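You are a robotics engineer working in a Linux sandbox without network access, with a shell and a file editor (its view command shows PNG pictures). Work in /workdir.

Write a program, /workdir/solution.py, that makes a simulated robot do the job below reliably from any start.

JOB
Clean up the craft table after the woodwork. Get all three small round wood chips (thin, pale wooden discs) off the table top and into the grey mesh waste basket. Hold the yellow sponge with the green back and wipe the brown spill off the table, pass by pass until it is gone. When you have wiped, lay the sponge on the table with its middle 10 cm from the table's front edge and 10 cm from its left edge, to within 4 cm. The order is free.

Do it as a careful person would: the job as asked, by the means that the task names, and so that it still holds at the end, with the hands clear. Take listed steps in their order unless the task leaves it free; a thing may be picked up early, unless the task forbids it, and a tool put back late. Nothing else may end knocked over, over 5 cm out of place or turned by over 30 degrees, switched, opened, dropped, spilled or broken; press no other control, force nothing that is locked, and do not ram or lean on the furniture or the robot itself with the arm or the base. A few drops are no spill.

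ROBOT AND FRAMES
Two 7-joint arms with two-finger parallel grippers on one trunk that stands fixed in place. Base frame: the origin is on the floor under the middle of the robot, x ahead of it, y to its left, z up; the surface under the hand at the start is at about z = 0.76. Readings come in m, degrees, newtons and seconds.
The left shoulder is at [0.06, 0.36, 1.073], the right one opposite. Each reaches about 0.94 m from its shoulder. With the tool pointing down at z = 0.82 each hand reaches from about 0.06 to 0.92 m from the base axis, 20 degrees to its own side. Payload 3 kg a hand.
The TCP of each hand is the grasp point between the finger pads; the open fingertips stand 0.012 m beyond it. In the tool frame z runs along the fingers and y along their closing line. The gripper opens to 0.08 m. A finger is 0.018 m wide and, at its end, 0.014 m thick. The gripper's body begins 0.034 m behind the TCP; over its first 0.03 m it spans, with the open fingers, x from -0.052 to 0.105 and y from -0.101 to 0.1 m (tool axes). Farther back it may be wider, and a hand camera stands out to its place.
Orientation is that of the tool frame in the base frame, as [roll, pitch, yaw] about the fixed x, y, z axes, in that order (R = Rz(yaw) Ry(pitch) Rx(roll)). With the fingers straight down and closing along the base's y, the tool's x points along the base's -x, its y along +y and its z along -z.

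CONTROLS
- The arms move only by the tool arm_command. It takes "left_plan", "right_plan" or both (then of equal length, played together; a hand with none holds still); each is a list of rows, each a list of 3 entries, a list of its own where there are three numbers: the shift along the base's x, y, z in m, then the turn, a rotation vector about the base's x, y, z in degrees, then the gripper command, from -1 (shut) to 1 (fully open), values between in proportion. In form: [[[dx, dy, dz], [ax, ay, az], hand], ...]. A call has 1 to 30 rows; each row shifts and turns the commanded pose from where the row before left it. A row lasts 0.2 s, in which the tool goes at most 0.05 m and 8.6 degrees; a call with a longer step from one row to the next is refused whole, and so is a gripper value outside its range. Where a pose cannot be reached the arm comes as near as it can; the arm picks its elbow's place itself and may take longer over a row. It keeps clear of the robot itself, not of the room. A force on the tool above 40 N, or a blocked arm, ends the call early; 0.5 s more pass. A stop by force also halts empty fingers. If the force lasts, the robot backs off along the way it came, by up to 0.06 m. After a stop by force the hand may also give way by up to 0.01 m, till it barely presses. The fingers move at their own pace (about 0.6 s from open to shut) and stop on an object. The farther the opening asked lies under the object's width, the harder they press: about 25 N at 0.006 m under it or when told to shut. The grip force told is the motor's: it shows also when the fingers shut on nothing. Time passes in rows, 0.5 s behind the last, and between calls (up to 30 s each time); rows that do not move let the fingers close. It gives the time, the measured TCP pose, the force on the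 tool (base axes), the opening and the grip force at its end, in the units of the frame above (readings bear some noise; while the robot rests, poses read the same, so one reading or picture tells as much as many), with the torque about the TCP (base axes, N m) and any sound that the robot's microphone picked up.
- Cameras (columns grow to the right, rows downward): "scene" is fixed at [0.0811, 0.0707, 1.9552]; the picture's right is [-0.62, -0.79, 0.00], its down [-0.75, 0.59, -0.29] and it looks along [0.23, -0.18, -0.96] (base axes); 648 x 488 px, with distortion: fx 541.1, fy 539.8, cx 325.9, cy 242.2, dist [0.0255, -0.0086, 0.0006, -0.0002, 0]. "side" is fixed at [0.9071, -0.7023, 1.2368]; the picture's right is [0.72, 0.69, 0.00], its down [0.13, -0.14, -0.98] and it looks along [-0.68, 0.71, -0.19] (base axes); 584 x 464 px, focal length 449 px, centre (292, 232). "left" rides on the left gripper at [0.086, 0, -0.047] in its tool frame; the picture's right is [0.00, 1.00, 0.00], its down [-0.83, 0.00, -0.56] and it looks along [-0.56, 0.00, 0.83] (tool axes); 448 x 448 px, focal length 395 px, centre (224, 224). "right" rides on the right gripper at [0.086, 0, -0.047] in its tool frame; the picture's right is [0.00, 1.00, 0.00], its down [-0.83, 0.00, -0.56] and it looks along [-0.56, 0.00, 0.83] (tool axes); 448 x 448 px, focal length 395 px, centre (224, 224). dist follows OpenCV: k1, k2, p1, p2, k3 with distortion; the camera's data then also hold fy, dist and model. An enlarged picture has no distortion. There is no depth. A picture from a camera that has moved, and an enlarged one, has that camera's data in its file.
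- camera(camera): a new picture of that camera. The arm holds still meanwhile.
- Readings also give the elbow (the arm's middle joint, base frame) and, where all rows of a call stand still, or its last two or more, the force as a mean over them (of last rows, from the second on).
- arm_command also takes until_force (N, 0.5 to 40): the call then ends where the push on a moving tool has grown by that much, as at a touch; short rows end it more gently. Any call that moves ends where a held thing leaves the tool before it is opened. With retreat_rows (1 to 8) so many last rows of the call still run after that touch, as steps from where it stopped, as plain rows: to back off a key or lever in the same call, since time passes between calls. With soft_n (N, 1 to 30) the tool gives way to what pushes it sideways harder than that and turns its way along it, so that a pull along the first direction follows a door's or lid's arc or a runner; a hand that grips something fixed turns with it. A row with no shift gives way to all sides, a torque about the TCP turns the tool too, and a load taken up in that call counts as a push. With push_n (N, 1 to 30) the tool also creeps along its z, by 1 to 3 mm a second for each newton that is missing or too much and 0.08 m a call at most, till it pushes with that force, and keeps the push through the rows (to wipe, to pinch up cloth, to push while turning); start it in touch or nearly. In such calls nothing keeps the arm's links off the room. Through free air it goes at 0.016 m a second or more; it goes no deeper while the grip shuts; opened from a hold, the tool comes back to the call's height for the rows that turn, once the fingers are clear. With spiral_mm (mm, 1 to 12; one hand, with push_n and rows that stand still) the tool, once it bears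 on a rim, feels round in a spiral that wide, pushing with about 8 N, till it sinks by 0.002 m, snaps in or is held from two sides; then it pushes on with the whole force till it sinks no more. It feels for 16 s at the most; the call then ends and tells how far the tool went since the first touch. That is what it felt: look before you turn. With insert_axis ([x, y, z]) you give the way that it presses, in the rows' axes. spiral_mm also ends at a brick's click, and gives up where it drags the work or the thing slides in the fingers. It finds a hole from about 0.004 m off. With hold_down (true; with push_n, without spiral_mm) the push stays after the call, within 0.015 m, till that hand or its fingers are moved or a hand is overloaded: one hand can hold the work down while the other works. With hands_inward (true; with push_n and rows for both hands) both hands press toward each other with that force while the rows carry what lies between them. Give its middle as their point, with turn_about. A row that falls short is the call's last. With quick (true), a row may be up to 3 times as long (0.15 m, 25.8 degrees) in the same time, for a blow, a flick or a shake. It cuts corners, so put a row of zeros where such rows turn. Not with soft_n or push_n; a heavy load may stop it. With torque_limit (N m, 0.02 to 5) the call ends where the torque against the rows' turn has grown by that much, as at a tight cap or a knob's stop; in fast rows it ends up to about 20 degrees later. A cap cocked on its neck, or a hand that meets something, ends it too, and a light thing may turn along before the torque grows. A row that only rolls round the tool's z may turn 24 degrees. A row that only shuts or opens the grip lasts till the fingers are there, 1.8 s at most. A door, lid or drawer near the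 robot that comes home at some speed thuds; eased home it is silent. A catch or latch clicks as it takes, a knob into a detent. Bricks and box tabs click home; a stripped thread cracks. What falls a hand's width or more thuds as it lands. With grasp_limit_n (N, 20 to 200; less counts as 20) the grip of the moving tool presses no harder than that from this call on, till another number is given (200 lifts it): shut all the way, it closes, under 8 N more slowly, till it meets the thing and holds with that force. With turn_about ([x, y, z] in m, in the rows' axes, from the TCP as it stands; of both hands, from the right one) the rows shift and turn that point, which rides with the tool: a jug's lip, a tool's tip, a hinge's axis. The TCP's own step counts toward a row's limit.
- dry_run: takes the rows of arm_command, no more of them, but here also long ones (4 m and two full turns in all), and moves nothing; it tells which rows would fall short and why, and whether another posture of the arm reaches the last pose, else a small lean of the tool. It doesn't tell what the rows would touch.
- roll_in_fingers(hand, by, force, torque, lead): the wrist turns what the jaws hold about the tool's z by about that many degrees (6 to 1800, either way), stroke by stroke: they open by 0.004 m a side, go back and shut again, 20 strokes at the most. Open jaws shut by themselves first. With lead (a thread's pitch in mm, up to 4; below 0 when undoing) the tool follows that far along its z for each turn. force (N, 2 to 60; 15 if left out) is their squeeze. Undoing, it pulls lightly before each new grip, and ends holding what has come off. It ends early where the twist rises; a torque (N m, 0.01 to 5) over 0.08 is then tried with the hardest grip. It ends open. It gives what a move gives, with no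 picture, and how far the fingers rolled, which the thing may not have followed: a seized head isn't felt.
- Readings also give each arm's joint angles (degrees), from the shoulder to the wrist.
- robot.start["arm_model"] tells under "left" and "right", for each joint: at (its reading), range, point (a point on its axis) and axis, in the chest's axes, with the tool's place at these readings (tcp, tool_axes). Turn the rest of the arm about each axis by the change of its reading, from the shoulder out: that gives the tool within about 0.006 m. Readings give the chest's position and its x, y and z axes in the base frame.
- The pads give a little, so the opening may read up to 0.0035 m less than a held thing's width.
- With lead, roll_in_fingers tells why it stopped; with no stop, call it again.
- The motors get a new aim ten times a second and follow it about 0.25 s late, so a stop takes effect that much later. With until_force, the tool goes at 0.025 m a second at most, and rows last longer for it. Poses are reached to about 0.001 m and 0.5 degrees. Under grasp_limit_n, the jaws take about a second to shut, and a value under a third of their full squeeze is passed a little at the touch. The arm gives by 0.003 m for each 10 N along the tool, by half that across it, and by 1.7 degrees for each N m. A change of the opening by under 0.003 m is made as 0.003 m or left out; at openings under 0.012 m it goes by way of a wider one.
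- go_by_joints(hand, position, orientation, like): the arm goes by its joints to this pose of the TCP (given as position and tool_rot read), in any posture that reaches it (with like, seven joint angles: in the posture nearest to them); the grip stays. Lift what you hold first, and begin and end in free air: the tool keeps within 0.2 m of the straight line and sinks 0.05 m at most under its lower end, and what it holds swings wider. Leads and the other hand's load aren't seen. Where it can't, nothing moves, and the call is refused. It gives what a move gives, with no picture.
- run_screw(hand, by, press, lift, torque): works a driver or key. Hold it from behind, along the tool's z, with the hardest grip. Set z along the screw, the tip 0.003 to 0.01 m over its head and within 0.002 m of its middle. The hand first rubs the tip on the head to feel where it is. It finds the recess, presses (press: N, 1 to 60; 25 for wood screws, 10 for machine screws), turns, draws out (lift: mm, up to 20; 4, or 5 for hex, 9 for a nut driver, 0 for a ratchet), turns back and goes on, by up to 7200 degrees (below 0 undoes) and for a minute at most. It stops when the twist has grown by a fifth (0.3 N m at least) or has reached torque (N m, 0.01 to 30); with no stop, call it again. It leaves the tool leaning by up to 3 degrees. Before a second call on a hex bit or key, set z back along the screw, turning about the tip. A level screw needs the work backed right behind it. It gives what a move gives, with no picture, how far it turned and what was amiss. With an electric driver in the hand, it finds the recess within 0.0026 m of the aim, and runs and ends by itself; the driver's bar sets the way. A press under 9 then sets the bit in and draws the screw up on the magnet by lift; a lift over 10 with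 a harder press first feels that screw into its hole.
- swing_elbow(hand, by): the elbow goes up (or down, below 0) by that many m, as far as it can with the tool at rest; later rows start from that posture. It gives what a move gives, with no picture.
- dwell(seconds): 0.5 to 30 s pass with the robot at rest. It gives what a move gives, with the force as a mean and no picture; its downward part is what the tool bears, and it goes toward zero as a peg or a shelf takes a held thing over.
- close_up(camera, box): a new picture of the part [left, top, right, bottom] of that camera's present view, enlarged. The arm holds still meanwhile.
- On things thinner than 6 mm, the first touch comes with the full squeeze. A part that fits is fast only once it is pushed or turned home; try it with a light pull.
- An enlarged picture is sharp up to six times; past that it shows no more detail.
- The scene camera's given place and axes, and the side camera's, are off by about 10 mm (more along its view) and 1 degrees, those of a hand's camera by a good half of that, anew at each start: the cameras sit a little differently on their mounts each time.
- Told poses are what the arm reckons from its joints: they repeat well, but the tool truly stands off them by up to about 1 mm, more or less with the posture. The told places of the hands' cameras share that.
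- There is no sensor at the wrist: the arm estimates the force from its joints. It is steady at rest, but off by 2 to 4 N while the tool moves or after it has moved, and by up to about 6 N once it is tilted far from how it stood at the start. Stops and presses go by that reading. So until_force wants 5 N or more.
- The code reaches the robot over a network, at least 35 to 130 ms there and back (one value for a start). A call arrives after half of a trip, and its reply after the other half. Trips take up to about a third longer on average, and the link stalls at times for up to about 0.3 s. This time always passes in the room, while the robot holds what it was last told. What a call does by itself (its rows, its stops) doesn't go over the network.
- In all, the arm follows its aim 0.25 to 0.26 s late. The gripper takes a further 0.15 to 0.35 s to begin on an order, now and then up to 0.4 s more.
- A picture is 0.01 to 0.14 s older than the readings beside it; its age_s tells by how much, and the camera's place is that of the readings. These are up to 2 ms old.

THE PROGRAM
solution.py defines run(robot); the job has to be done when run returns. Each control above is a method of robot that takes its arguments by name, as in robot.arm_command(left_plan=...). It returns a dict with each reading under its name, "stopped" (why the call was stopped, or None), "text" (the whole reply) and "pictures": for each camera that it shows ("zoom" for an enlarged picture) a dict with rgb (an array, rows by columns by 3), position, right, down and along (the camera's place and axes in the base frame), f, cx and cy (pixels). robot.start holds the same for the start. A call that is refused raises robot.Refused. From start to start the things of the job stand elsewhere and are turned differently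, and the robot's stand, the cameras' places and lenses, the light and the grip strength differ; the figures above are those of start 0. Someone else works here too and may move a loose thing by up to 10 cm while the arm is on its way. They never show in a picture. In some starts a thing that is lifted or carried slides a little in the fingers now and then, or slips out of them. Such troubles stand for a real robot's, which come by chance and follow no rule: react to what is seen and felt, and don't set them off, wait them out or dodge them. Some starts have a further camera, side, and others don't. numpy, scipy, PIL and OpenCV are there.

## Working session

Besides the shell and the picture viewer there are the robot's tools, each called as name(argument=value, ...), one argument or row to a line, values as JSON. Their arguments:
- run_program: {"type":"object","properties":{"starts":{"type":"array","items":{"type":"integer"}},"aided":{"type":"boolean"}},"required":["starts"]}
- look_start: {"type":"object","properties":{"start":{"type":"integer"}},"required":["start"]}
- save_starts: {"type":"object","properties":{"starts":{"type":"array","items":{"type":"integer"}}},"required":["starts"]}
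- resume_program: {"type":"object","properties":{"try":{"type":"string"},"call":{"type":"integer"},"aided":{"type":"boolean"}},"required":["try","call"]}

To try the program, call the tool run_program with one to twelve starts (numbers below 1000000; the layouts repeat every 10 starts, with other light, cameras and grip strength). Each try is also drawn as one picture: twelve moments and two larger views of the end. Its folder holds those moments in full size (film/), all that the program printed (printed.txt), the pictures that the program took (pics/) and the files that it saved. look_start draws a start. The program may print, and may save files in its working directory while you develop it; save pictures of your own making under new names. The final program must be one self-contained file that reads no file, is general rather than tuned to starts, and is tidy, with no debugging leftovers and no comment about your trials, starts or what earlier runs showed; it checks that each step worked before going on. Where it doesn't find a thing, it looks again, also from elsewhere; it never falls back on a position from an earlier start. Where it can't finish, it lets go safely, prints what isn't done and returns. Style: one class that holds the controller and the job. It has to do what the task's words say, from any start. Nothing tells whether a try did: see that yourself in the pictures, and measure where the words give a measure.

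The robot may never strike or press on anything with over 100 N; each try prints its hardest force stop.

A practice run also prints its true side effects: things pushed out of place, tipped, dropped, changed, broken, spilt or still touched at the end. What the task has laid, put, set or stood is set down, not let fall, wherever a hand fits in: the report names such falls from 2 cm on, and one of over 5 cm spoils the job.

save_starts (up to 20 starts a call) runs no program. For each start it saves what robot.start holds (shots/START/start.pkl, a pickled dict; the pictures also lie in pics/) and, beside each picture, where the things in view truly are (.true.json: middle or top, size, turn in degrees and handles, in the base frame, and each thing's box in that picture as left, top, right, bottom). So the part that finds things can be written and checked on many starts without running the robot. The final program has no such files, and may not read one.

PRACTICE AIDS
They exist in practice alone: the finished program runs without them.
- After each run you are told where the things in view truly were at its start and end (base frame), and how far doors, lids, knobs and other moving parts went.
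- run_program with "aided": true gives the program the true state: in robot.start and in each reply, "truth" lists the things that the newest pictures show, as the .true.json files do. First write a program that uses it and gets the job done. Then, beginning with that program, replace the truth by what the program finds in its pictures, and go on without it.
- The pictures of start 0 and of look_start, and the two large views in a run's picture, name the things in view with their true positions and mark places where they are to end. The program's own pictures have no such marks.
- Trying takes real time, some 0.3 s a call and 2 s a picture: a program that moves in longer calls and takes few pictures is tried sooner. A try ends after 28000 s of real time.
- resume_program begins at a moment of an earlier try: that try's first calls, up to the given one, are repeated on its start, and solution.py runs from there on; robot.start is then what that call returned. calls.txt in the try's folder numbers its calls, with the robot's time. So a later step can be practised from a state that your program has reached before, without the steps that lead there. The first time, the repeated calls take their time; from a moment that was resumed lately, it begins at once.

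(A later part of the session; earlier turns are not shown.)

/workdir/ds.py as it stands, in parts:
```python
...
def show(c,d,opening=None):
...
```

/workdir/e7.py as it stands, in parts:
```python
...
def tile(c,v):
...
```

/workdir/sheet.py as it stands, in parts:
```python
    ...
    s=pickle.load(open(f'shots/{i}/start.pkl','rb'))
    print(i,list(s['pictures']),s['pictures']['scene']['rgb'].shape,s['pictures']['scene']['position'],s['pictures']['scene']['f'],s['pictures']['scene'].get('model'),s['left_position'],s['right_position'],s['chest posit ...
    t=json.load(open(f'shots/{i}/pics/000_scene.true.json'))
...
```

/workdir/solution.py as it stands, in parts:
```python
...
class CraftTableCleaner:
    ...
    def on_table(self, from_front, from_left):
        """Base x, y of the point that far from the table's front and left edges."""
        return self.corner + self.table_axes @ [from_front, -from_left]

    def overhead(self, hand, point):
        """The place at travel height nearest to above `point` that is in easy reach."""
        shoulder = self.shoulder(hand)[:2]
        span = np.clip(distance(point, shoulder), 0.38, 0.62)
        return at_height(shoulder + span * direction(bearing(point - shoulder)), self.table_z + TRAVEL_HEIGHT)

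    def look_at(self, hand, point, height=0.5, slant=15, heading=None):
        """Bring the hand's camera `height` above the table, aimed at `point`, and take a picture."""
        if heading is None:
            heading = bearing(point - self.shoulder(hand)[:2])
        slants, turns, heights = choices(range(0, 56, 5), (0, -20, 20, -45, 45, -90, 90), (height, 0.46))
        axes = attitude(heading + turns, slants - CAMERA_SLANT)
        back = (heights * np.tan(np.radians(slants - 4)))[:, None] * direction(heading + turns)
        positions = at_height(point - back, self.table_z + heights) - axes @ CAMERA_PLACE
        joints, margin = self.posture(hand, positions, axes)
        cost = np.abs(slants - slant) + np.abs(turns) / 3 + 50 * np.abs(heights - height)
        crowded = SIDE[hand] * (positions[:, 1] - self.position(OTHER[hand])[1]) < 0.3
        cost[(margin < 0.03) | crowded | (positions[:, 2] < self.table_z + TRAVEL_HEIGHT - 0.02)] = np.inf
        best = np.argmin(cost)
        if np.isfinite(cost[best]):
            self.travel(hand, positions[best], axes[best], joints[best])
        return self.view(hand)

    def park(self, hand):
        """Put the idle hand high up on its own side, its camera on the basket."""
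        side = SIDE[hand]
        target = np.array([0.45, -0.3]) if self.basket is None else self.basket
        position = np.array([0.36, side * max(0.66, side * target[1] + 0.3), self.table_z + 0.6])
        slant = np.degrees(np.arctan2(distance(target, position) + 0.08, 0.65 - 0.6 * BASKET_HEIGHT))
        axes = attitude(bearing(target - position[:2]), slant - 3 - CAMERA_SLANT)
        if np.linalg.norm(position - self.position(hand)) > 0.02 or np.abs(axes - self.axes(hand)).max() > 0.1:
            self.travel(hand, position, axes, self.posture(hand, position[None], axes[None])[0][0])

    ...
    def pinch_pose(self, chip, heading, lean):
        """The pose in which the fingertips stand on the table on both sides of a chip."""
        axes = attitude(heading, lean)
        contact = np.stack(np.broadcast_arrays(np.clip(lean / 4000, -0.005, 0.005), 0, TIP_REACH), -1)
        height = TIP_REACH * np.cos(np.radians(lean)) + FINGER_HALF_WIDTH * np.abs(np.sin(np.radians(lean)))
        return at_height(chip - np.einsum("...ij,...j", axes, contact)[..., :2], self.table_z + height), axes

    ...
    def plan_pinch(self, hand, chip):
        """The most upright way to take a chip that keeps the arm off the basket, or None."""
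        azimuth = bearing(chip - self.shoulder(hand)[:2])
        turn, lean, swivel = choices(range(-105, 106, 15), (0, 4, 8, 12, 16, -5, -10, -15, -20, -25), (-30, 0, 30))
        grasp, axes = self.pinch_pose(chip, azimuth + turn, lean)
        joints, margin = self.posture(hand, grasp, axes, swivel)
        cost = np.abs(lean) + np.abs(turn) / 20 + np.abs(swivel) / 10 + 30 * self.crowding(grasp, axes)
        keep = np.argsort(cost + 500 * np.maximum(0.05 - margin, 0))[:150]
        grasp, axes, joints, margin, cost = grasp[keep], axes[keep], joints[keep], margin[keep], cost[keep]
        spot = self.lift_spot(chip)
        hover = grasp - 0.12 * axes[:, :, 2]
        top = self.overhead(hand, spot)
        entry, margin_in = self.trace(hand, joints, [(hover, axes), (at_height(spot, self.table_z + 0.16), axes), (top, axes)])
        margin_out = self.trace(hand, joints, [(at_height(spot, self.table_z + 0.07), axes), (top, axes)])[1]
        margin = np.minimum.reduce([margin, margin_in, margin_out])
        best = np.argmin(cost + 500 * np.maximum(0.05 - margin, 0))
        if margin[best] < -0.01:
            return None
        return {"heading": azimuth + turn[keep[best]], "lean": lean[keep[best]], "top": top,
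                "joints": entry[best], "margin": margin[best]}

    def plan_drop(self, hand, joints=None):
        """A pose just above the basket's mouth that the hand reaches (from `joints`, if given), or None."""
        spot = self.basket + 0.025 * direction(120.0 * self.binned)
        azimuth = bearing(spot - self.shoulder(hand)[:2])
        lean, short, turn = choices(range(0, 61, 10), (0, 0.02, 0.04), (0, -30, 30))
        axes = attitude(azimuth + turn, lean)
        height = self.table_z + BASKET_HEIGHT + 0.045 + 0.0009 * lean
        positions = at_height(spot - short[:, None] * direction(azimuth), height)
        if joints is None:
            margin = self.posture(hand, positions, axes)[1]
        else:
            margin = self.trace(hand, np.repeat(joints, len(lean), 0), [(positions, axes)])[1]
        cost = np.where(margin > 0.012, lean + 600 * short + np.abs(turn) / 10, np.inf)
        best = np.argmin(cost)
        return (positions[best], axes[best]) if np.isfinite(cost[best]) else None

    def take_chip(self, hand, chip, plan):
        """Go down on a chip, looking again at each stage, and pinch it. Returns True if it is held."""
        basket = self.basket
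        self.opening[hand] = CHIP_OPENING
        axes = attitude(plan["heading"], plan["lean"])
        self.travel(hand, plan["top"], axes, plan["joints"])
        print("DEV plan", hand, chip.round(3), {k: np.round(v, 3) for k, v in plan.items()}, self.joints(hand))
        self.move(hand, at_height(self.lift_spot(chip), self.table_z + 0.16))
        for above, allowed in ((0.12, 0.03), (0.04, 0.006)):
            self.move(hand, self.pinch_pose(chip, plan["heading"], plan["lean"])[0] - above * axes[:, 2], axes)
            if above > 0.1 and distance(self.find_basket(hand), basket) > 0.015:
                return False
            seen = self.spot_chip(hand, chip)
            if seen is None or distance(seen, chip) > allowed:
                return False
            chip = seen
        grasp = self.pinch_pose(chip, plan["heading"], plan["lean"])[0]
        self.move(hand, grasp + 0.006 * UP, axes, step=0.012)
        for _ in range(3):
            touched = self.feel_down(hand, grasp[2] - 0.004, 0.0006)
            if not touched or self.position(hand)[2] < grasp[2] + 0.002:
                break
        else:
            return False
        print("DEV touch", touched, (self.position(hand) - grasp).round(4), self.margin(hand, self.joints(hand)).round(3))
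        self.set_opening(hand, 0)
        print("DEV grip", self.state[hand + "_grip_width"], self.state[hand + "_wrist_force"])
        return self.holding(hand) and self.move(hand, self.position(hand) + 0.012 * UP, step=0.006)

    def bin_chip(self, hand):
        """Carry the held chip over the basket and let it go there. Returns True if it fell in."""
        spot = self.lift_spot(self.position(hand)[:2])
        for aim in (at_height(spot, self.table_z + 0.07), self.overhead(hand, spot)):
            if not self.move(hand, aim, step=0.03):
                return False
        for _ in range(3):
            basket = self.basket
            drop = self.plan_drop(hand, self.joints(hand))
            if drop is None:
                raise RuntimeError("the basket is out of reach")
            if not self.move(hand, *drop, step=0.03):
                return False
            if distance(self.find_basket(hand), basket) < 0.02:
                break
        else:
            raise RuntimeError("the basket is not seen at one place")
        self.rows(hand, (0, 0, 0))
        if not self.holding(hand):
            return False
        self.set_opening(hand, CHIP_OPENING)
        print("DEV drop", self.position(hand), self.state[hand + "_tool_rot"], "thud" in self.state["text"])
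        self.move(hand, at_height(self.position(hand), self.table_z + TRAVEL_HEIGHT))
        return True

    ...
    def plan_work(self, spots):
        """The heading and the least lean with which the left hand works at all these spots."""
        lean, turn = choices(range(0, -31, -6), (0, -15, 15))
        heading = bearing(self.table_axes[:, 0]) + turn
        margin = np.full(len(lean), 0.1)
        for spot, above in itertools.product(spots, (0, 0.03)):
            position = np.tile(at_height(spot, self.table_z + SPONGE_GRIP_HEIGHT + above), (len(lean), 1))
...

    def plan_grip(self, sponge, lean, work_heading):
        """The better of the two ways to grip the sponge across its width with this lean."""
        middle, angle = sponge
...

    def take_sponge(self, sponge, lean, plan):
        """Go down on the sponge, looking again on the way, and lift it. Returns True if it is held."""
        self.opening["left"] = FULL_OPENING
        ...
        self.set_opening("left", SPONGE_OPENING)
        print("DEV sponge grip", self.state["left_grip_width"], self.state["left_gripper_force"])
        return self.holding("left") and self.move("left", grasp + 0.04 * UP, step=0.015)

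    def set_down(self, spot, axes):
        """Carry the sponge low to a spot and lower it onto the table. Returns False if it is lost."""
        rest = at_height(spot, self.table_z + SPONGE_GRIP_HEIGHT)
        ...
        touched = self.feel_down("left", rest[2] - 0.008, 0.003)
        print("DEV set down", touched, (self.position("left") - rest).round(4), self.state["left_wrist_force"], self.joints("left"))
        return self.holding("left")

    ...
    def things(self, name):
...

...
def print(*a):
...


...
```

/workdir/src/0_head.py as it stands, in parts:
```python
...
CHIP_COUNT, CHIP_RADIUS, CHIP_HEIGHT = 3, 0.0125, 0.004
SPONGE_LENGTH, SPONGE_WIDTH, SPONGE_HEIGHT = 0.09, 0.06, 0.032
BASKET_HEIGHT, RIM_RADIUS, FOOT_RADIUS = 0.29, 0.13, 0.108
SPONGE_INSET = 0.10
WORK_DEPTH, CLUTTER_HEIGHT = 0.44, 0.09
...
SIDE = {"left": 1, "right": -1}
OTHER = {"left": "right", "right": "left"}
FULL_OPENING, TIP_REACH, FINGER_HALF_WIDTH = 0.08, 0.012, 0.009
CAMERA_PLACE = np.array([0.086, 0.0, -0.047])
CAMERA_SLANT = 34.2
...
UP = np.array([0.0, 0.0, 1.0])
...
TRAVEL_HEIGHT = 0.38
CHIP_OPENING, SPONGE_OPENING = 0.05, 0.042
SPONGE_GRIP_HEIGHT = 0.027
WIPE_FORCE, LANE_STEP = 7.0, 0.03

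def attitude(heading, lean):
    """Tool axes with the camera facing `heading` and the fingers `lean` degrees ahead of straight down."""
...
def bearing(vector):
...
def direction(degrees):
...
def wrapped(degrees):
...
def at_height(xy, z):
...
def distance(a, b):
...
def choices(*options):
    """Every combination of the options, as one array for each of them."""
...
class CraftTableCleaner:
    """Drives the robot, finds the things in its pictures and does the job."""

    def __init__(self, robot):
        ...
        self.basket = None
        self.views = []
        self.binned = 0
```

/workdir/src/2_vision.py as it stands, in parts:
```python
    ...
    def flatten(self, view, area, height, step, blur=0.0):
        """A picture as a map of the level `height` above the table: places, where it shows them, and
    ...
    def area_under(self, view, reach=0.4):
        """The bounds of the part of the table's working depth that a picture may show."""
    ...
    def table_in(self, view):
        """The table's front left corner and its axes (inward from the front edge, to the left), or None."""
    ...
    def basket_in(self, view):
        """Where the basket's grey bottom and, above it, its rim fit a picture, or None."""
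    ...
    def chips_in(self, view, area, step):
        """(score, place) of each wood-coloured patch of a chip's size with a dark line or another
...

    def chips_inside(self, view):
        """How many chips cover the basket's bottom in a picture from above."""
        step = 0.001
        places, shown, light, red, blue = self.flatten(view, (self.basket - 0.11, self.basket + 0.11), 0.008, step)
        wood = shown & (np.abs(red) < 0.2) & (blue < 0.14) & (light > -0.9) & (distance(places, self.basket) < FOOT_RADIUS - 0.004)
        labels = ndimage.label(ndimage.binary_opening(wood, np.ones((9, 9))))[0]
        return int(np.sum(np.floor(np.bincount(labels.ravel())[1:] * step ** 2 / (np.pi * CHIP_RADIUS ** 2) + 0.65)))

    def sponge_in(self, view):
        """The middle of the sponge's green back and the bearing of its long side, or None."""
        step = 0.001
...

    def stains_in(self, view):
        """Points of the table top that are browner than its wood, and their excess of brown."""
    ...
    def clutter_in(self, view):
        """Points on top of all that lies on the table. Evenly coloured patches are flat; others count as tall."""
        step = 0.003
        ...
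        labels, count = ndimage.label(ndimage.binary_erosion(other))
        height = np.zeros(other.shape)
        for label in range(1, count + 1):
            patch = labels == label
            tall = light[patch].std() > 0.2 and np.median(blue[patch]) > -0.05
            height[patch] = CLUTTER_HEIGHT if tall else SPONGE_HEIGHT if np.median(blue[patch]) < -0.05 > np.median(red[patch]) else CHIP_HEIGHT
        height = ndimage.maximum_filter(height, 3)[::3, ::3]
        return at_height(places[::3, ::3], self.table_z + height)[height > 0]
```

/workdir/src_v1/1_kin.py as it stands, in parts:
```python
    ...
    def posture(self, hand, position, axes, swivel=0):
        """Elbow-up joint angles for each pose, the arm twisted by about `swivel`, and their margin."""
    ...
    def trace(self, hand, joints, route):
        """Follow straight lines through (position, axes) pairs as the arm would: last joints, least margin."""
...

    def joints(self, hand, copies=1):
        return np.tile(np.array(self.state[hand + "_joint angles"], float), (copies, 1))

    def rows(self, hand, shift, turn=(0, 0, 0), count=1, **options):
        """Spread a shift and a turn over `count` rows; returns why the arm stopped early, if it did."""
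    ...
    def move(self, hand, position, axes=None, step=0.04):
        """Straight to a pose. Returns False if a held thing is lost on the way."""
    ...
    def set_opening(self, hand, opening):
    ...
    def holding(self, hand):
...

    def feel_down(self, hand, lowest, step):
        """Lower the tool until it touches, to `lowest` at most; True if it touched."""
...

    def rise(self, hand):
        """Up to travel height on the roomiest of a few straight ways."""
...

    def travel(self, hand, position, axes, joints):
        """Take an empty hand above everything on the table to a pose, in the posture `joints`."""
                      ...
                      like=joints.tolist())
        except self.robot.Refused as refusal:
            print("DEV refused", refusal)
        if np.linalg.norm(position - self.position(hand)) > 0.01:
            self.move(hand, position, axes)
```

View /workdir/m.png

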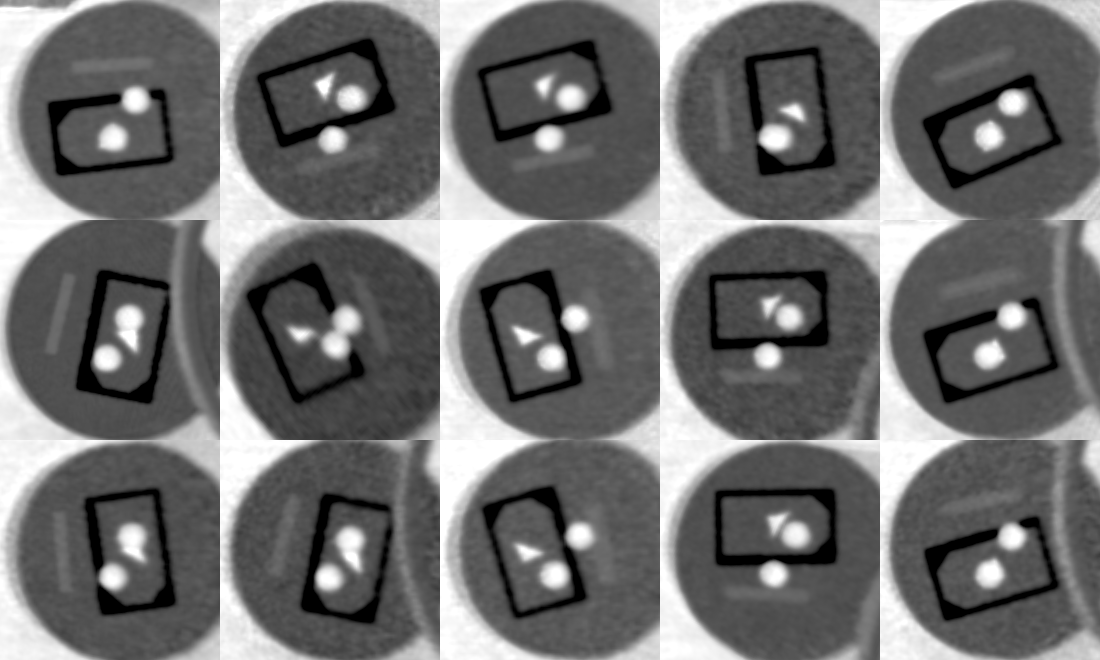

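```bash
cd /workdir; python - <<'EOF'
s=open('src/2_vision.py').read()
a=s.index("    def chips_inside"); b=s.index("    def sponge_in")
s=s[:a]+'''    def chips_inside(self, view):
        """How many chips a picture shows on the basket's bottom; one that lies on another is missed."""
        step = 0.001
        places, shown, light, red, blue = self.flatten(view, (self.basket - 0.11, self.basket + 0.11), 0.008, step, 0.0015)
        bottom = distance(places, self.basket) < FOOT_RADIUS - 0.01
        wood = shown & bottom & (red - blue > np.median((red - blue)[bottom]) / 2) & (red < 0.2) & (light > -0.8)
        labels = ndimage.label(ndimage.binary_opening(wood, np.ones((11, 11))))[0]
        return int(np.round(np.bincount(labels.ravel())[1:] * step ** 2 / (np.pi * CHIP_RADIUS ** 2)).sum())

'''+s[b:]
a=s.index("        height = np.zeros(other.shape)"); b=s.index("        height = ndimage.maximum_filter")
s=s[:a]+'''        height = np.zeros(other.shape)
        for label in range(1, count + 1):
            patch = labels == label
            if np.median(blue[patch]) < -0.05:
                height[patch] = np.where(red[patch] < 0.15, SPONGE_HEIGHT, CHIP_HEIGHT)
            else:
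                height[patch] = CLUTTER_HEIGHT if light[patch].std() > 0.2 else CHIP_HEIGHT
'''+s[b:]
s=s.replace('"""Points on top of all that lies on the table. Evenly coloured patches are flat; others count as tall."""','"""Points on top of what lies on the table: the sponge, flat stains and papers, and shaded, tall things."""')
open('src/2_vision.py','w').write(s)

s=open('src/0_head.py').read()
s=s.replace('''        self.views = []
        self.binned = 0
''','''        self.spill = None
        self.clutter = np.zeros((0, 3))
        self.failed_grips = []
        self.lanes_left = []
        self.binned = 0
        self.wiped = self.laid = False
''')
open('src/0_head.py','w').write(s)

s=open('src/1_kin.py').read()
a=s.index("    def feel_down"); b=s.index("    def rise")
s=s[:a]+'''    def feel(self, hand, position, step, force=5):
        """Straight toward a position until the tool touches something; True if it did."""
        shift = position - self.position(hand)
        return bool(self.rows(hand, shift, count=int(np.linalg.norm(shift) / step) + 1, until_force=force))

'''+s[b:]
s=s.replace('''        except self.robot.Refused as refusal:
            print("DEV refused", refusal)
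        if np.linalg.norm(position - self.position(hand)) > 0.01:
            self.move(hand, position, axes)
''','''        except self.robot.Refused:
            self.move(hand, position, axes)
        if np.linalg.norm(position - self.position(hand)) > 0.01:
            self.move(hand, position, axes)
''')
s=s.replace('''    def joints(self, hand, copies=1):''','''    def heading(self, hand):
        return bearing(self.axes(hand)[:, 1]) - 90

    def joints(self, hand, copies=1):''')
open('src/1_kin.py','w').write(s)
EOF
cat > src/3_job.py <<'EOF'

    # ---------------------------------------------------------------- looking around

    def on_table(self, from_front, from_left):
        """Base x, y of the point that far from the table's front and left edges."""
        return self.corner + np.stack([from_front, np.negative(from_left)], -1) @ self.table_axes.T

    def overhead(self, hand, point):
        """The place at travel height nearest to above `point` that is in easy reach."""
        shoulder = self.shoulder(hand)[:2]
        span = np.clip(distance(point, shoulder), 0.38, 0.62)
        return at_height(shoulder + span * direction(bearing(point - shoulder)), self.table_z + TRAVEL_HEIGHT)

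    def look_at(self, hand, point, height=0.5, slant=15, heading=None):
        """Bring the hand's camera `height` above the table, aimed at `point`, and take a picture."""
        self.park(OTHER[hand])
        if heading is None:
            heading = bearing(point - self.shoulder(hand)[:2])
        slants, turns, heights = choices(range(0, 56, 5), (0, -20, 20, -45, 45, -90, 90), (height, 0.46))
        axes = attitude(heading + turns, slants - CAMERA_SLANT)
        back = (heights * np.tan(np.radians(slants - 4)))[:, None] * direction(heading + turns)
        positions = at_height(point - back, self.table_z + heights) - axes @ CAMERA_PLACE
        joints, margin = self.posture(hand, positions, axes)
        cost = np.abs(slants - slant) + np.abs(turns) / 3 + 50 * np.abs(heights - height)
        crowded = SIDE[hand] * (positions[:, 1] - self.position(OTHER[hand])[1]) < 0.35
        cost[(margin < 0.03) | crowded | (positions[:, 2] < self.table_z + TRAVEL_HEIGHT - 0.02)] = np.inf
        best = np.argmin(cost)
        if np.isfinite(cost[best]):
            self.travel(hand, positions[best], axes[best], joints[best])
        return self.view(hand)

    def park(self, hand):
        """Put the idle hand high up on its own side, its camera on the basket."""
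        side = SIDE[hand]
        target = np.array([0.45, -0.3]) if self.basket is None else self.basket
        position = np.array([0.36, side * max(0.66, side * target[1] + 0.3), self.table_z + 0.6])
        slant = np.degrees(np.arctan2(distance(target, position) + 0.08, 0.65 - 0.6 * BASKET_HEIGHT))
        axes = attitude(bearing(target - position[:2]), slant - 3 - CAMERA_SLANT)
        if np.linalg.norm(position - self.position(hand)) > 0.03 or np.abs(axes - self.axes(hand)).max() > 0.1:
            self.travel(hand, position, axes, self.posture(hand, position[None], axes[None])[0][0])

    def survey(self):
        """Pictures of the table top from one place after another; notes the clutter that they show."""
        ahead = bearing(self.table_axes[:, 0])
        looks = [("left", self.on_table(0.17, 0.2), 15, ahead), ("left", self.on_table(0.17, 0.48), 20, None),
                 ("left", self.on_table(0.27, 0.3), 5, ahead)]
        looks += [("left" if way > 0 else "right", self.basket + 0.24 * direction(ahead + way), 5, None)
                  for way in (90, 30, -30, -90)]
        clutter = []
        for hand, point, slant, heading in looks:
            view = self.look_at(hand, point, 0.5, slant, heading)
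            clutter.append(self.clutter_in(view))
            self.clutter = np.concatenate(clutter)
            yield view

    def find_table(self):
        """Find the table's front left corner, then measure it again from above it."""
        for point in ((0.42, 0.22), (0.68, 0.25), (0.45, 0.5), (0.45, 0.0)):
            rough = self.table_in(self.look_at("left", np.array(point), 0.62, 8, 0))
            if rough:
                above = rough[0] + rough[1] @ [0.15, -0.15]
                fine = self.table_in(self.look_at("left", above, 0.5, 10, bearing(rough[1][:, 0])))
                if fine and distance(fine[0], rough[0]) < 0.04:
                    self.corner, self.table_axes = fine
                    return
        raise RuntimeError("the table's edges are not seen")

    def find_basket(self, hand):
        """Look for the basket, first with the idle hand's camera. Returns the picture that shows it."""
        for camera in (OTHER[hand], "scene", hand):
            view = self.view(camera)
            basket = self.basket_in(view)
            if basket is not None:
                self.basket = basket
                return view
        raise RuntimeError("the basket is not seen")

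    def basket_moved(self, hand):
        before = self.basket
        self.find_basket(hand)
        return distance(before, self.basket) > 0.018

    def find_spill(self):
        """Note the points of the spill and of the drops round it."""
        for view in self.survey():
            points, brown = self.stains_in(view)
            if np.sum(brown > 0.5) > 300:
                self.spill = points[distance(points, np.median(points[brown > 0.5], 0)) < SPILL_REACH]
                return

    def find_chip(self):
        """The first chip that shows clearly, else the best faint one that has not been tried, else None."""
        faint = []
        for view in self.survey():
            for score, chip in self.chips_in(view, self.area_under(view), 0.0013):
                failures = sum(distance(chip, place) < 0.02 for place, _ in self.failed_grips)
                if score > 0.03 and failures < 3:
                    return chip
                if not failures:
                    faint.append((score, chip))
        return max(faint, key=lambda chip: chip[0])[1] if faint else None

    def crowding(self, grasp, axes, opening, clutter):
        """For each pose, how much the open hand is in the way of clutter, or like a grip that has failed."""
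        x, y, z = np.einsum("pnj,pjk->kpn", clutter - grasp[:, None], axes)
        body = (x > -0.06) & (x < 0.112) & (np.abs(y) < 0.108) & (z < -0.028)
        fingers = (np.abs(x) < 0.015) & (np.abs(y) < opening / 2 + 0.02) & (z < TIP_REACH + 0.002)
        crowding = np.tanh(np.sum(body | fingers, 1) / 12)
        for place, heading in self.failed_grips:
            crowding += (distance(grasp, place) < 0.025) & (axes[:, :2, 1] @ direction(heading + 90) > 0.92)
        return crowding

    # ---------------------------------------------------------------- chips

    def pinch_pose(self, chip, heading, lean):
        """The pose in which the fingertips stand on the table on both sides of a chip."""
        axes = attitude(heading, lean)
        contact = np.stack(np.broadcast_arrays(np.clip(lean / 4000, -0.005, 0.005), 0, TIP_REACH), -1)
        height = TIP_REACH * np.cos(np.radians(lean)) + FINGER_HALF_WIDTH * np.abs(np.sin(np.radians(lean)))
        return at_height(chip - np.einsum("...ij,...j", axes, contact)[..., :2], self.table_z + height), axes

    def lift_spot(self, chip):
        """Where a chip is raised: close by, but over bare table, away from the edges and the basket."""
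        spots = self.on_table(*choices(np.arange(0.12, 0.27, 0.02), np.arange(0.12, 1.3, 0.02)))
        room = distance(spots[:, None], self.clutter).min(1, initial=0.07)
        return spots[np.argmin(distance(spots, chip) - 2 * room + 5 * np.maximum(0.31 - distance(spots, self.basket), 0))]

    def plan_pinch(self, hand, chip):
        """The most upright way to take a chip that keeps the arm off the basket, or None. A chip at the
        basket's foot is come at from `back` beside it, and the basket gives way by that much at most."""
        outward = bearing(chip - self.basket)
        back = max(0, PINCH_CLEARANCE - distance(chip, self.basket)) * direction(outward)
        azimuth = bearing(chip - self.shoulder(hand)[:2])
        turn, lean, swivel = choices(range(-105, 106, 15), (0, 4, 8, 12, 16, -5, -10, -15, -20, -25), (-30, 0, 30))
        grasp, axes = self.pinch_pose(chip + back, azimuth + turn, lean)
        joints, margin = self.posture(hand, grasp, axes, swivel)
        crowding = self.crowding(grasp, axes, CHIP_OPENING, self.clutter[distance(self.clutter, chip) < 0.2])
        cost = np.abs(lean) + np.abs(turn) / 20 + np.abs(swivel) / 10 + 20 * crowding
        keep = np.argsort(cost + 500 * np.maximum(0.05 - margin, 0))[:150]
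        grasp, axes, joints, margin, cost = grasp[keep], axes[keep], joints[keep], margin[keep], cost[keep]
        spot = self.lift_spot(chip)
        hover = grasp - 0.12 * axes[:, :, 2]
        top = self.overhead(hand, spot)
        entry, margin_in = self.trace(hand, joints, [(hover, axes), (at_height(spot, self.table_z + 0.16), axes), (top, axes)])
        margin_out = self.trace(hand, joints, [(at_height(spot, self.table_z + 0.07), axes), (top, axes)])[1]
        margin = np.minimum.reduce([margin, margin_in, margin_out])
        best = np.argmin(cost + 500 * np.maximum(0.05 - margin, 0) + 1000 * (margin < -0.01))
        if margin[best] < -0.01:
            return None
        return {"heading": azimuth + turn[keep[best]], "lean": lean[keep[best]], "back": back, "spot": spot,
                "top": top, "joints": entry[best], "margin": margin[best]}

    def plan_raise(self, hand, spot):
        """A pose at travel height, as nearly above `spot` as the hand gets from where it is."""
        lean, inward = choices((0, 15, 30, 45), (0, 0.25, 0.5, 0.75, 1))
        axes = self.axes(hand) @ Rotation.from_euler("y", -lean[:, None], degrees=True).as_matrix()
        above = at_height(spot, self.table_z + TRAVEL_HEIGHT)
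        positions = above + inward[:, None] * (self.overhead(hand, spot) - above)
        margin = self.trace(hand, self.joints(hand, len(lean)), [(positions, axes)])[1]
        best = np.argmin(lean + 600 * distance(positions, spot) + 3000 * np.maximum(0.03 - margin, 0))
        return positions[best], axes[best]

    def plan_drop(self, hand, joints=None):
        """A pose just above the basket's mouth that the hand reaches (from `joints`, if given), or None."""
        spot = self.basket + 0.025 * direction(120.0 * self.binned)
        azimuth = bearing(spot - self.shoulder(hand)[:2])
        lean, short, turn = choices(range(-30, 61, 10), (0, 0.02, 0.04), (0, -30, 30))
        axes = attitude(azimuth + turn, lean)
        height = self.table_z + BASKET_HEIGHT + 0.045 + 0.0009 * np.abs(lean)
        positions = at_height(spot - short[:, None] * direction(azimuth), height)
        if joints is None:
            margin = self.posture(hand, positions, axes)[1]
        else:
            margin = self.trace(hand, np.repeat(joints, len(lean), 0), [(positions, axes)])[1]
        cost = np.where(margin > 0.012, np.abs(lean) + 600 * short + np.abs(turn) / 10, np.inf)
        best = np.argmin(cost)
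        return (positions[best], axes[best]) if np.isfinite(cost[best]) else None

    def take_chip(self, hand, chip, plan):
        """Go down on a chip, looking again at each stage, and pinch it. Returns True if it is held."""
        heading, lean, back = plan["heading"], plan["lean"], plan["back"]
        axes = attitude(heading, lean)
        self.park(OTHER[hand])
        self.travel(hand, plan["top"], axes, plan["joints"])
        self.move(hand, at_height(plan["spot"], self.table_z + 0.16))
        for above, allowed in ((0.12, 0.025), (0.04, 0.01)):
            if self.basket_moved(hand):
                return False
            self.move(hand, self.pinch_pose(chip + back, heading, lean)[0] - above * axes[:, 2], axes)
            seen = [(score, place) for score, place in self.chips_in(self.view(hand), (chip - 0.04, chip + 0.04), 0.0005)
                    if score > 0.03 and distance(place, chip) < allowed]
            if not seen:
                return False
            chip = seen[0][1]
        grasp = self.pinch_pose(chip, heading, lean)[0]
        if self.feel(hand, grasp + at_height(back, 0.006), 0.005, force=8):
            return False
        if back.any() and self.feel(hand, grasp + 0.006 * UP, 0.002, force=12):
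            return False
        for _ in range(3):
            if not self.feel(hand, grasp - 0.004 * UP, 0.0006) or self.position(hand)[2] < grasp[2] + 0.002:
                break
        else:
            return False
        self.set_opening(hand, 0)
        return self.holding(hand) and self.move(hand, self.position(hand) + 0.012 * UP, step=0.006)

    def carry_chip(self, hand, spot):
        """Carry the held chip over the basket and let it go there. Returns False if it slips out before."""
        here = self.position(hand)[:2]
        aside = here + (spot - here) * min(1, 0.03 / (distance(spot, here) + 1e-6))
        if not (self.move(hand, at_height(aside, self.table_z + 0.055), step=0.02)
                and self.move(hand, at_height(spot, self.table_z + 0.07), step=0.03)
                and self.move(hand, *self.plan_raise(hand, spot), step=0.03)):
            return False
        for _ in range(3):
            drop = self.plan_drop(hand, self.joints(hand))
            if drop is None:
                raise RuntimeError("the basket is out of reach")
            if not self.move(hand, *drop, step=0.03):
                return False
            if not self.basket_moved(hand):
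                break
        else:
            raise RuntimeError("the basket is not seen at one place")
        self.rows(hand, (0, 0, 0))
        held = self.holding(hand)
        self.set_opening(hand, CHIP_OPENING)
        return held

    def bin_chip(self, chip):
        """Take one chip to the basket with a hand that reaches both, and see whether it has arrived."""
        inside = self.chips_inside(self.find_basket("left"))
        for hand in SIDE:
            plan = self.plan_drop(hand) and self.plan_pinch(hand, chip)
            if plan:
                break
        else:
            self.failed_grips.append((chip, 0))
            return
        self.failed_grips.append((chip, plan["heading"]))
        if self.take_chip(hand, chip, plan):
            self.failed_grips.pop()
            if self.carry_chip(hand, plan["spot"]):
                self.binned += 1
            else:
                self.binned += self.chips_inside(self.find_basket(hand)) > inside

    def clear_chips(self):
        for _ in range(4 * CHIP_COUNT):
            chip = self.find_chip() if self.binned < CHIP_COUNT else None
            if chip is None:
                return
            self.attempt(self.bin_chip, chip)

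    # ---------------------------------------------------------------- sponge and spill

    def lanes(self, stains):
        """Start and end of overlapping passes, parallel to the front edge, that cover the stains."""
        local = (stains - self.corner) @ self.table_axes
        near, right = local.min(0)
        far, left = local.max(0)
        inset = min(0.015, (far - near) / 2)
        near, far = np.maximum([near + inset, far - inset], 0.04)
        count = int(np.ceil((far - near) / LANE_STEP - 0.01)) + 1
        return [(self.on_table(x, max(-left - SPONGE_WIDTH / 2 - 0.03, 0.035)), self.on_table(x, -right + 0.03))
                for x in np.linspace(far, near, count)]

    def plan_work(self, spots):
        """The heading and the least lean with which the left hand works at all these spots."""
        lean, turn = choices(range(0, -31, -6), (0, -15, 15, -35, -60))
        heading = bearing(self.table_axes[:, 0]) + turn
        margin = np.full(len(lean), 0.1)
        for spot, above in itertools.product(spots, (0, 0.03)):
            position = np.tile(at_height(spot, self.table_z + SPONGE_GRIP_HEIGHT + above), (len(lean), 1))
            joints, room = self.posture("left", position, attitude(heading, lean))
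            margin = np.minimum(margin, np.where(joints[:, 3] < 169, room, -1))
        best = np.argmin(np.abs(lean) + np.abs(turn) + 3000 * np.maximum(0.015 - margin, 0))
        return heading[best], lean[best]

    def plan_grip(self, sponge, lean, work_heading):
        """The better of the two ways to grip the sponge across its width with this lean."""
        middle, angle = sponge
        heading, swivel = choices((angle, angle + 180), (0, -25, 25))
        axes = attitude(heading, lean)
        grasp = np.tile(at_height(middle, self.table_z + SPONGE_GRIP_HEIGHT), (len(heading), 1))
        joints, margin = self.posture("left", grasp, axes, swivel)
        top = self.overhead("left", middle)
        entry, margin_in = self.trace("left", joints, [(grasp + 0.12 * UP, axes), (top, axes)])
        margin = np.minimum(margin, margin_in)
        crowding = self.crowding(grasp, axes, FULL_OPENING, self.clutter[self.clutter[:, 2] > self.table_z + 0.05])
        cost = np.abs(wrapped(heading - work_heading)) / 5 + np.abs(swivel) + 50 * crowding
        best = np.argmin(cost + 3000 * np.maximum(0.02 - margin, 0))
        return {"heading": heading[best], "top": top, "joints": entry[best], "margin": margin[best],
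                "crowding": crowding[best]}

    def take_sponge(self, sponge, lean, plan):
        """Go down on the sponge, looking again on the way, and lift it. Returns True if it is held."""
        middle, heading = sponge[0], plan["heading"]
        self.park("right")
        self.travel("left", plan["top"], attitude(heading, lean), plan["joints"])
        for above, allowed in ((0.12, 0.03), (0.06, 0.01)):
            self.move("left", at_height(middle, self.table_z + SPONGE_GRIP_HEIGHT + above), attitude(heading, lean))
            seen = self.sponge_in(self.view("left"))
            if seen is None or distance(seen[0], middle) > allowed:
                return False
            middle, heading = seen[0], heading + wrapped(2 * (seen[1] - heading)) / 2
        grasp = at_height(middle, self.table_z + SPONGE_GRIP_HEIGHT)
        self.move("left", grasp + 0.06 * UP, attitude(heading, lean))
        if self.feel("left", grasp, 0.005, force=6) and self.position("left")[2] > grasp[2] + 0.004:
            self.failed_grips.append((middle, heading))
            return False
        self.set_opening("left", SPONGE_OPENING)
        return self.holding("left") and self.move("left", grasp + 0.04 * UP, step=0.015)

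    def set_down(self, spot, axes):
        """Carry the sponge low to a spot and lower it onto the table. Returns False if it is lost."""
        rest = at_height(spot, self.table_z + SPONGE_GRIP_HEIGHT)
        if not (self.move("left", at_height(self.position("left"), rest[2] + 0.025), step=0.02)
                and self.move("left", rest + 0.025 * UP, axes, step=0.03)):
            return False
        self.feel("left", rest - 0.008 * UP, 0.003)
        return self.holding("left")

    def wipe(self, axes):
        """Wipe each lane that is left there and back under a steady push. Returns False if the sponge is lost."""
        while self.lanes_left:
            start, end = self.lanes_left[0]
            if not self.set_down(start, axes):
                return False
            for aim in (end, start):
                shift = at_height(aim - self.position("left")[:2], 0)
                self.rows("left", shift, count=int(np.linalg.norm(shift) / 0.014) + 1,
                          push_n=WIPE_FORCE, insert_axis=[0, 0, -1])
                if not self.holding("left"):
                    return False
            self.lanes_left.pop(0)
        return True

    def use_sponge(self, sponge, goal):
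        """Take the sponge, wipe the lanes that are left and lay it at the goal."""
        self.find_basket("left")
        heading, lean = self.plan_work([goal, *itertools.chain(*self.lanes_left)])
        axes = attitude(heading, lean)
        if self.take_sponge(sponge, lean, self.plan_grip(sponge, lean, heading)) and self.wipe(axes):
            self.set_down(goal, axes)

    def inspect(self, goal):
        """Look whether stains are left and the sponge lies at the goal. Returns the sponge, or None."""
        self.set_opening("left", FULL_OPENING)
        views = self.survey()
        first = next(views)
        if self.spill is not None and not self.lanes_left:
            stains = self.stains_in(first)[0]
            stains = stains[distance(stains, np.median(self.spill, 0)) < SPILL_REACH]
            self.lanes_left = self.lanes(stains) if len(stains) else []
        self.wiped = self.spill is not None and not self.lanes_left
        sponge = next(filter(None, map(self.sponge_in, itertools.chain([first], views))), None)
        self.laid = sponge is not None and distance(sponge[0], goal) < 0.02
        return sponge

    def clear_spill(self):
        goal = self.on_table(SPONGE_INSET, SPONGE_INSET)
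        for _ in range(6):
            sponge = self.inspect(goal)
            if sponge is None or (self.laid and not self.lanes_left):
                return
            self.laid = False
            self.attempt(self.use_sponge, sponge, goal)
        self.inspect(goal)

    # ---------------------------------------------------------------- the whole job

    def let_go(self, hand):
        """Set down what the hand still holds, open it and raise it."""
        sponge = self.opening[hand] == SPONGE_OPENING
        if self.holding(hand):
            here = self.position(hand)
            if here[2] > self.table_z + 0.1:
                self.move(hand, at_height(self.lift_spot(here), here[2]), attitude(self.heading(hand), 0))
                self.move(hand, at_height(self.position(hand), self.table_z + 0.06))
            rest = at_height(self.position(hand), self.table_z + (SPONGE_GRIP_HEIGHT if sponge else TIP_REACH + 0.002))
            if self.position(hand)[2] > rest[2] + 0.002:
                self.feel(hand, rest, 0.003)
        if self.opening[hand] < CHIP_OPENING:
            self.set_opening(hand, FULL_OPENING if sponge else CHIP_OPENING)
        if self.position(hand)[2] < self.table_z + 0.06:
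            self.move(hand, self.position(hand) + 0.045 * UP, step=0.02)
        self.rise(hand)

    def attempt(self, action, *arguments):
        """Do an action and then free the hands, also where the arm is stopped or a call is refused."""
        for step, values in [(action, arguments)] + [(self.let_go, [hand]) for hand in SIDE]:
            try:
                step(*values)
            except (RuntimeError, self.robot.Refused) as trouble:
                print("Interrupted:", trouble)

    def get_bearings(self):
        for hand in SIDE:
            self.set_opening(hand, CHIP_OPENING)
        self.find_table()
        self.look_at("left", self.on_table(0.17, 0.48), 0.5, 20)
        self.find_basket("left")
        self.find_spill()
        if self.spill is not None:
            self.lanes_left = self.lanes(self.spill)

    def unfinished(self):
        checks = {"%d of the chips not seen to reach the basket" % (CHIP_COUNT - self.binned): self.binned >= CHIP_COUNT,
                  "the spill not found" if self.spill is None else "the spill not wiped away": self.wiped,
                  "the sponge not laid at its place": self.laid}
        return [words for words, done in checks.items() if not done]

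    def work(self):
        """Chips first, so that the sponge sweeps none off the table; a second round takes up what is left."""
        for _ in range(2):
            if self.spill is None:
                self.attempt(self.get_bearings)
            if self.basket is not None:
                self.set_opening("left", CHIP_OPENING)
                self.attempt(self.clear_chips)
                self.attempt(self.clear_spill)
            if not self.unfinished():
                print("Done: the chips are in the basket, the spill is gone and the sponge lies at its place.")
                return
        print("Not done:", "; ".join(self.unfinished()) + ".")
EOF
cat > src/4_run.py <<'EOF'


def run(robot):
    CraftTableCleaner(robot).work()
EOF
cat > src/dev_log.py <<'EOF'


import pickle, functools, time, traceback
def _short(x):
    if isinstance(x, np.ndarray): return str(np.round(x, 3).tolist()) if x.size < 10 else "array%s" % (x.shape,)
    if isinstance(x, (float, np.floating)): return "%.3f" % x
    if isinstance(x, dict): return "view" if "rgb" in x else "{" + ", ".join("%s: %s" % (k, _short(v)) for k, v in x.items()) + "}"
    if isinstance(x, (list, tuple)): return "(" + ", ".join(_short(v) for v in x[:8]) + ")"
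    return getattr(x, "__name__", None) or str(x)
def _log(self, *a):
    with open("log.txt", "a") as f: print("%6.1f" % self.state["t"], *a, file=f)
def _wrap(name):
    f = getattr(CraftTableCleaner, name)
    @functools.wraps(f)
    def g(self, *a, **k):
        try: r = f(self, *a, **k)
        except Exception as e:
            _log(self, name, "RAISED", repr(e)[:300]); raise
        _log(self, name, _short(a), "->", _short(r), "| L", _short(self.position("left")), self.state["left_grip_width"], self.state["left_gripper_force"])
        return r
    setattr(CraftTableCleaner, name, g)
for _n in "table_in basket_in chips_in chips_inside sponge_in stains_in find_chip plan_pinch plan_raise take_chip carry_chip lanes plan_work plan_grip take_sponge set_down wipe inspect feel".split(): _wrap(_n)
_call = CraftTableCleaner.call
def _logged_call(self, control, **arguments):
    self.calls = getattr(self, "calls", 0) + 1
    try: r = _call(self, control, **arguments)
    except self.robot.Refused as e:
        _log(self, "REFUSED", self.calls, control, str(e)[:200]); raise
    if r.get("stopped"): _log(self, "STOP", self.calls, control, r["stopped"][:150], r.get("left_wrist_force"), r.get("left_position"))
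    if control == "camera":
        cam = arguments["camera"]
        pickle.dump({"pic": r["pictures"][cam], "truth": r.get("truth"), "state": {k: v for k, v in self.state.items() if k not in ("pictures", "truth", "text")}}, open("v%03d_x_%s.pkl" % (self.calls, cam), "wb"))
        _log(self, "picture", self.calls, cam, _short(self.camera_shift.get(cam, np.zeros(3)) * 1000))
    return r
CraftTableCleaner.call = _logged_call
EOF
python - <<'EOF'
s=open('/workdir/src/0_head.py').read()
s=s.replace("WIPE_FORCE, LANE_STEP = 7.0, 0.03","PINCH_CLEARANCE = 0.165\nWIPE_FORCE, LANE_STEP, SPILL_REACH = 7.0, 0.03, 0.12")
open('/workdir/src/0_head.py','w').write(s)
EOF
cat > build.sh <<'EOF'
cd /workdir/src; cat 0_head.py 1_kin.py 2_vision.py 3_job.py 4_run.py "$@" > ../solution.py; cd ..; python -c "import ast;ast.parse(open('solution.py').read())"; wc -l solution.py
EOF
sh build.sh dev_log.py; python -m pyflakes solution.py 2>&1 | head; cat t2.py | head -40
```

```text
950 solution.py
python3.13: No module named pyflakes
import pickle,json,time,numpy as np
from solution import *
class R: pass
C=[(.25,.4),(.3,.45),(.25,.4),(.25,.4),(.25,.35),(.2,.35),(.6,.45),(.2,.45),(.35,.4),(.2,.4)]
for i in range(10):
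    r=R(); r.start=pickle.load(open(f'shots/{i}/start.pkl','rb')); c=CraftTableCleaner(r)
    T=json.load(open(f'shots/{i}/pics/000_scene.true.json'))['things']; c.state['truth']=T
    c.corner=np.array(C[i]); c.basket=np.array(c.things("waste paper basket")[0]['centre'][:2])
    for chip in c.chips():
        for h in ['left']:
            t=time.time(); p=c.plan_pinch(h,chip)
            print(i,chip,p and (round(p['heading']),p['lean'],round(p['margin'],3)),end=' | ')
    d=c.plan_drop('left'); print('  drop',d and (d[0].round(3),d[1][2,2].round(2)),end='')
    hd,lean=c.plan_work([c.on_table(.1,.1),c.on_table(.07,.17),c.on_table(.16,.35)]); print('  work',hd,lean,c.plan_grip(c.spot_sponge(None,False),lean,hd)['margin'])
```

run_program(
  starts=[20,23,26],
)

```text
start 20: the program ran to its end; ended at 165 s after 121 calls; force stops 0; side effects: none; picture: runs/006_start20/film.png
truly, at the start (base frame, m): wooden disc middle [0.392, -0.042, 0.762], turned 157.0 degrees; waste paper basket middle [0.354, -0.272, 0.905], turned 179.0 degrees; wooden disc middle [0.503, -0.086, 0.762], turned -33.0 degrees; wooden disc middle [0.485, 0.004, 0.762], turned -165.0 degrees; sponge middle [0.451, 0.306, 0.776]; table front strip top [0.385, -0.5, 0.76], turned -90.0 degrees; box lid middle [0.996, 0.13, 1.282], turned -84.0 degrees
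truly, at the end (base frame, m): wooden disc middle [0.345, -0.295, 0.766], turned 174.0 degrees; waste paper basket middle [0.354, -0.272, 0.905], turned 179.0 degrees; wooden disc middle [0.344, -0.253, 0.766], turned -4.0 degrees; wooden disc middle [0.382, -0.273, 0.766], turned -180.0 degrees; sponge middle [0.349, 0.301, 0.776]; table front strip top [0.385, -0.5, 0.76], turned -90.0 degrees; heat tool switch middle [0.607, 0.25, 0.833], slid to -0.0 (shut 0.0, open 0.01); embossing heat tool middle [0.609, 0.237, 0.787], turned -82.0 degrees
truly, parts that move: heat tool switch slides from 0 (shut) to 10 (open) mm: -0 at the start, -0 to -0 on the way, -0 at the end
Done: the chips are in the basket, the spill is gone and the sponge lies at its place.

start 23: the program ran to its end; ended at 189 s after 141 calls; force stops 0; side effects: none; picture: runs/006_start23/film.png
truly, at the start (base frame, m): wooden disc middle [0.475, -0.03, 0.762], turned -115.0 degrees; waste paper basket middle [0.4, -0.25, 0.905], turned -90.0 degrees; wooden disc middle [0.269, 0.186, 0.762], turned -129.0 degrees; wooden disc middle [0.382, -0.034, 0.762], turned -36.0 degrees; sponge middle [0.383, 0.235, 0.776]
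truly, at the end (base frame, m): wooden disc middle [0.372, -0.28, 0.766], turned -142.0 degrees; waste paper basket middle [0.4, -0.25, 0.905], turned -90.0 degrees; wooden disc middle [0.415, -0.259, 0.766], turned -122.0 degrees; wooden disc middle [0.376, -0.235, 0.766], turned -33.0 degrees; sponge middle [0.354, 0.297, 0.776]; table front strip top [0.385, -0.5, 0.76], turned -90.0 degrees; heat tool switch middle [0.607, 0.25, 0.833], slid to -0.0 (shut 0.0, open 0.01); embossing heat tool middle [0.609, 0.237, 0.787], turned -82.0 degrees
truly, parts that move: heat tool switch slides from 0 (shut) to 10 (open) mm: -0 at the start, -0 to -0 on the way, -0 at the end
Done: the chips are in the basket, the spill is gone and the sponge lies at its place.

start 26: the program ran to its end; ended at 181 s after 121 calls; force stops 0; side effects: none; picture: runs/006_start26/film.png
truly, at the start (base frame, m): wooden disc middle [0.692, 0.049, 0.762], turned -89.0 degrees; waste paper basket middle [0.717, -0.275, 0.905], turned 106.0 degrees; wooden disc middle [0.629, 0.007, 0.762], turned -13.0 degrees; wooden disc middle [0.665, -0.063, 0.762], turned 85.0 degrees; sponge middle [0.797, 0.35, 0.776]; table front strip top [0.735, -0.45, 0.76], turned -90.0 degrees
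truly, at the end (base frame, m): wooden disc middle [0.717, -0.253, 0.766], turned -106.0 degrees; waste paper basket middle [0.717, -0.275, 0.905], turned 106.0 degrees; wooden disc middle [0.748, -0.266, 0.766], turned -28.0 degrees; wooden disc middle [0.72, -0.299, 0.766], turned 89.0 degrees; sponge middle [0.704, 0.346, 0.776]; table front strip top [0.735, -0.45, 0.76], turned -90.0 degrees; heat tool switch middle [0.957, 0.3, 0.833], slid to -0.0 (shut 0.0, open 0.01)
truly, parts that move: heat tool switch slides from 0 (shut) to 10 (open) mm: -0 at the start, -0 to -0 on the way, -0 at the end
Done: the chips are in the basket, the spill is gone and the sponge lies at its place.
```

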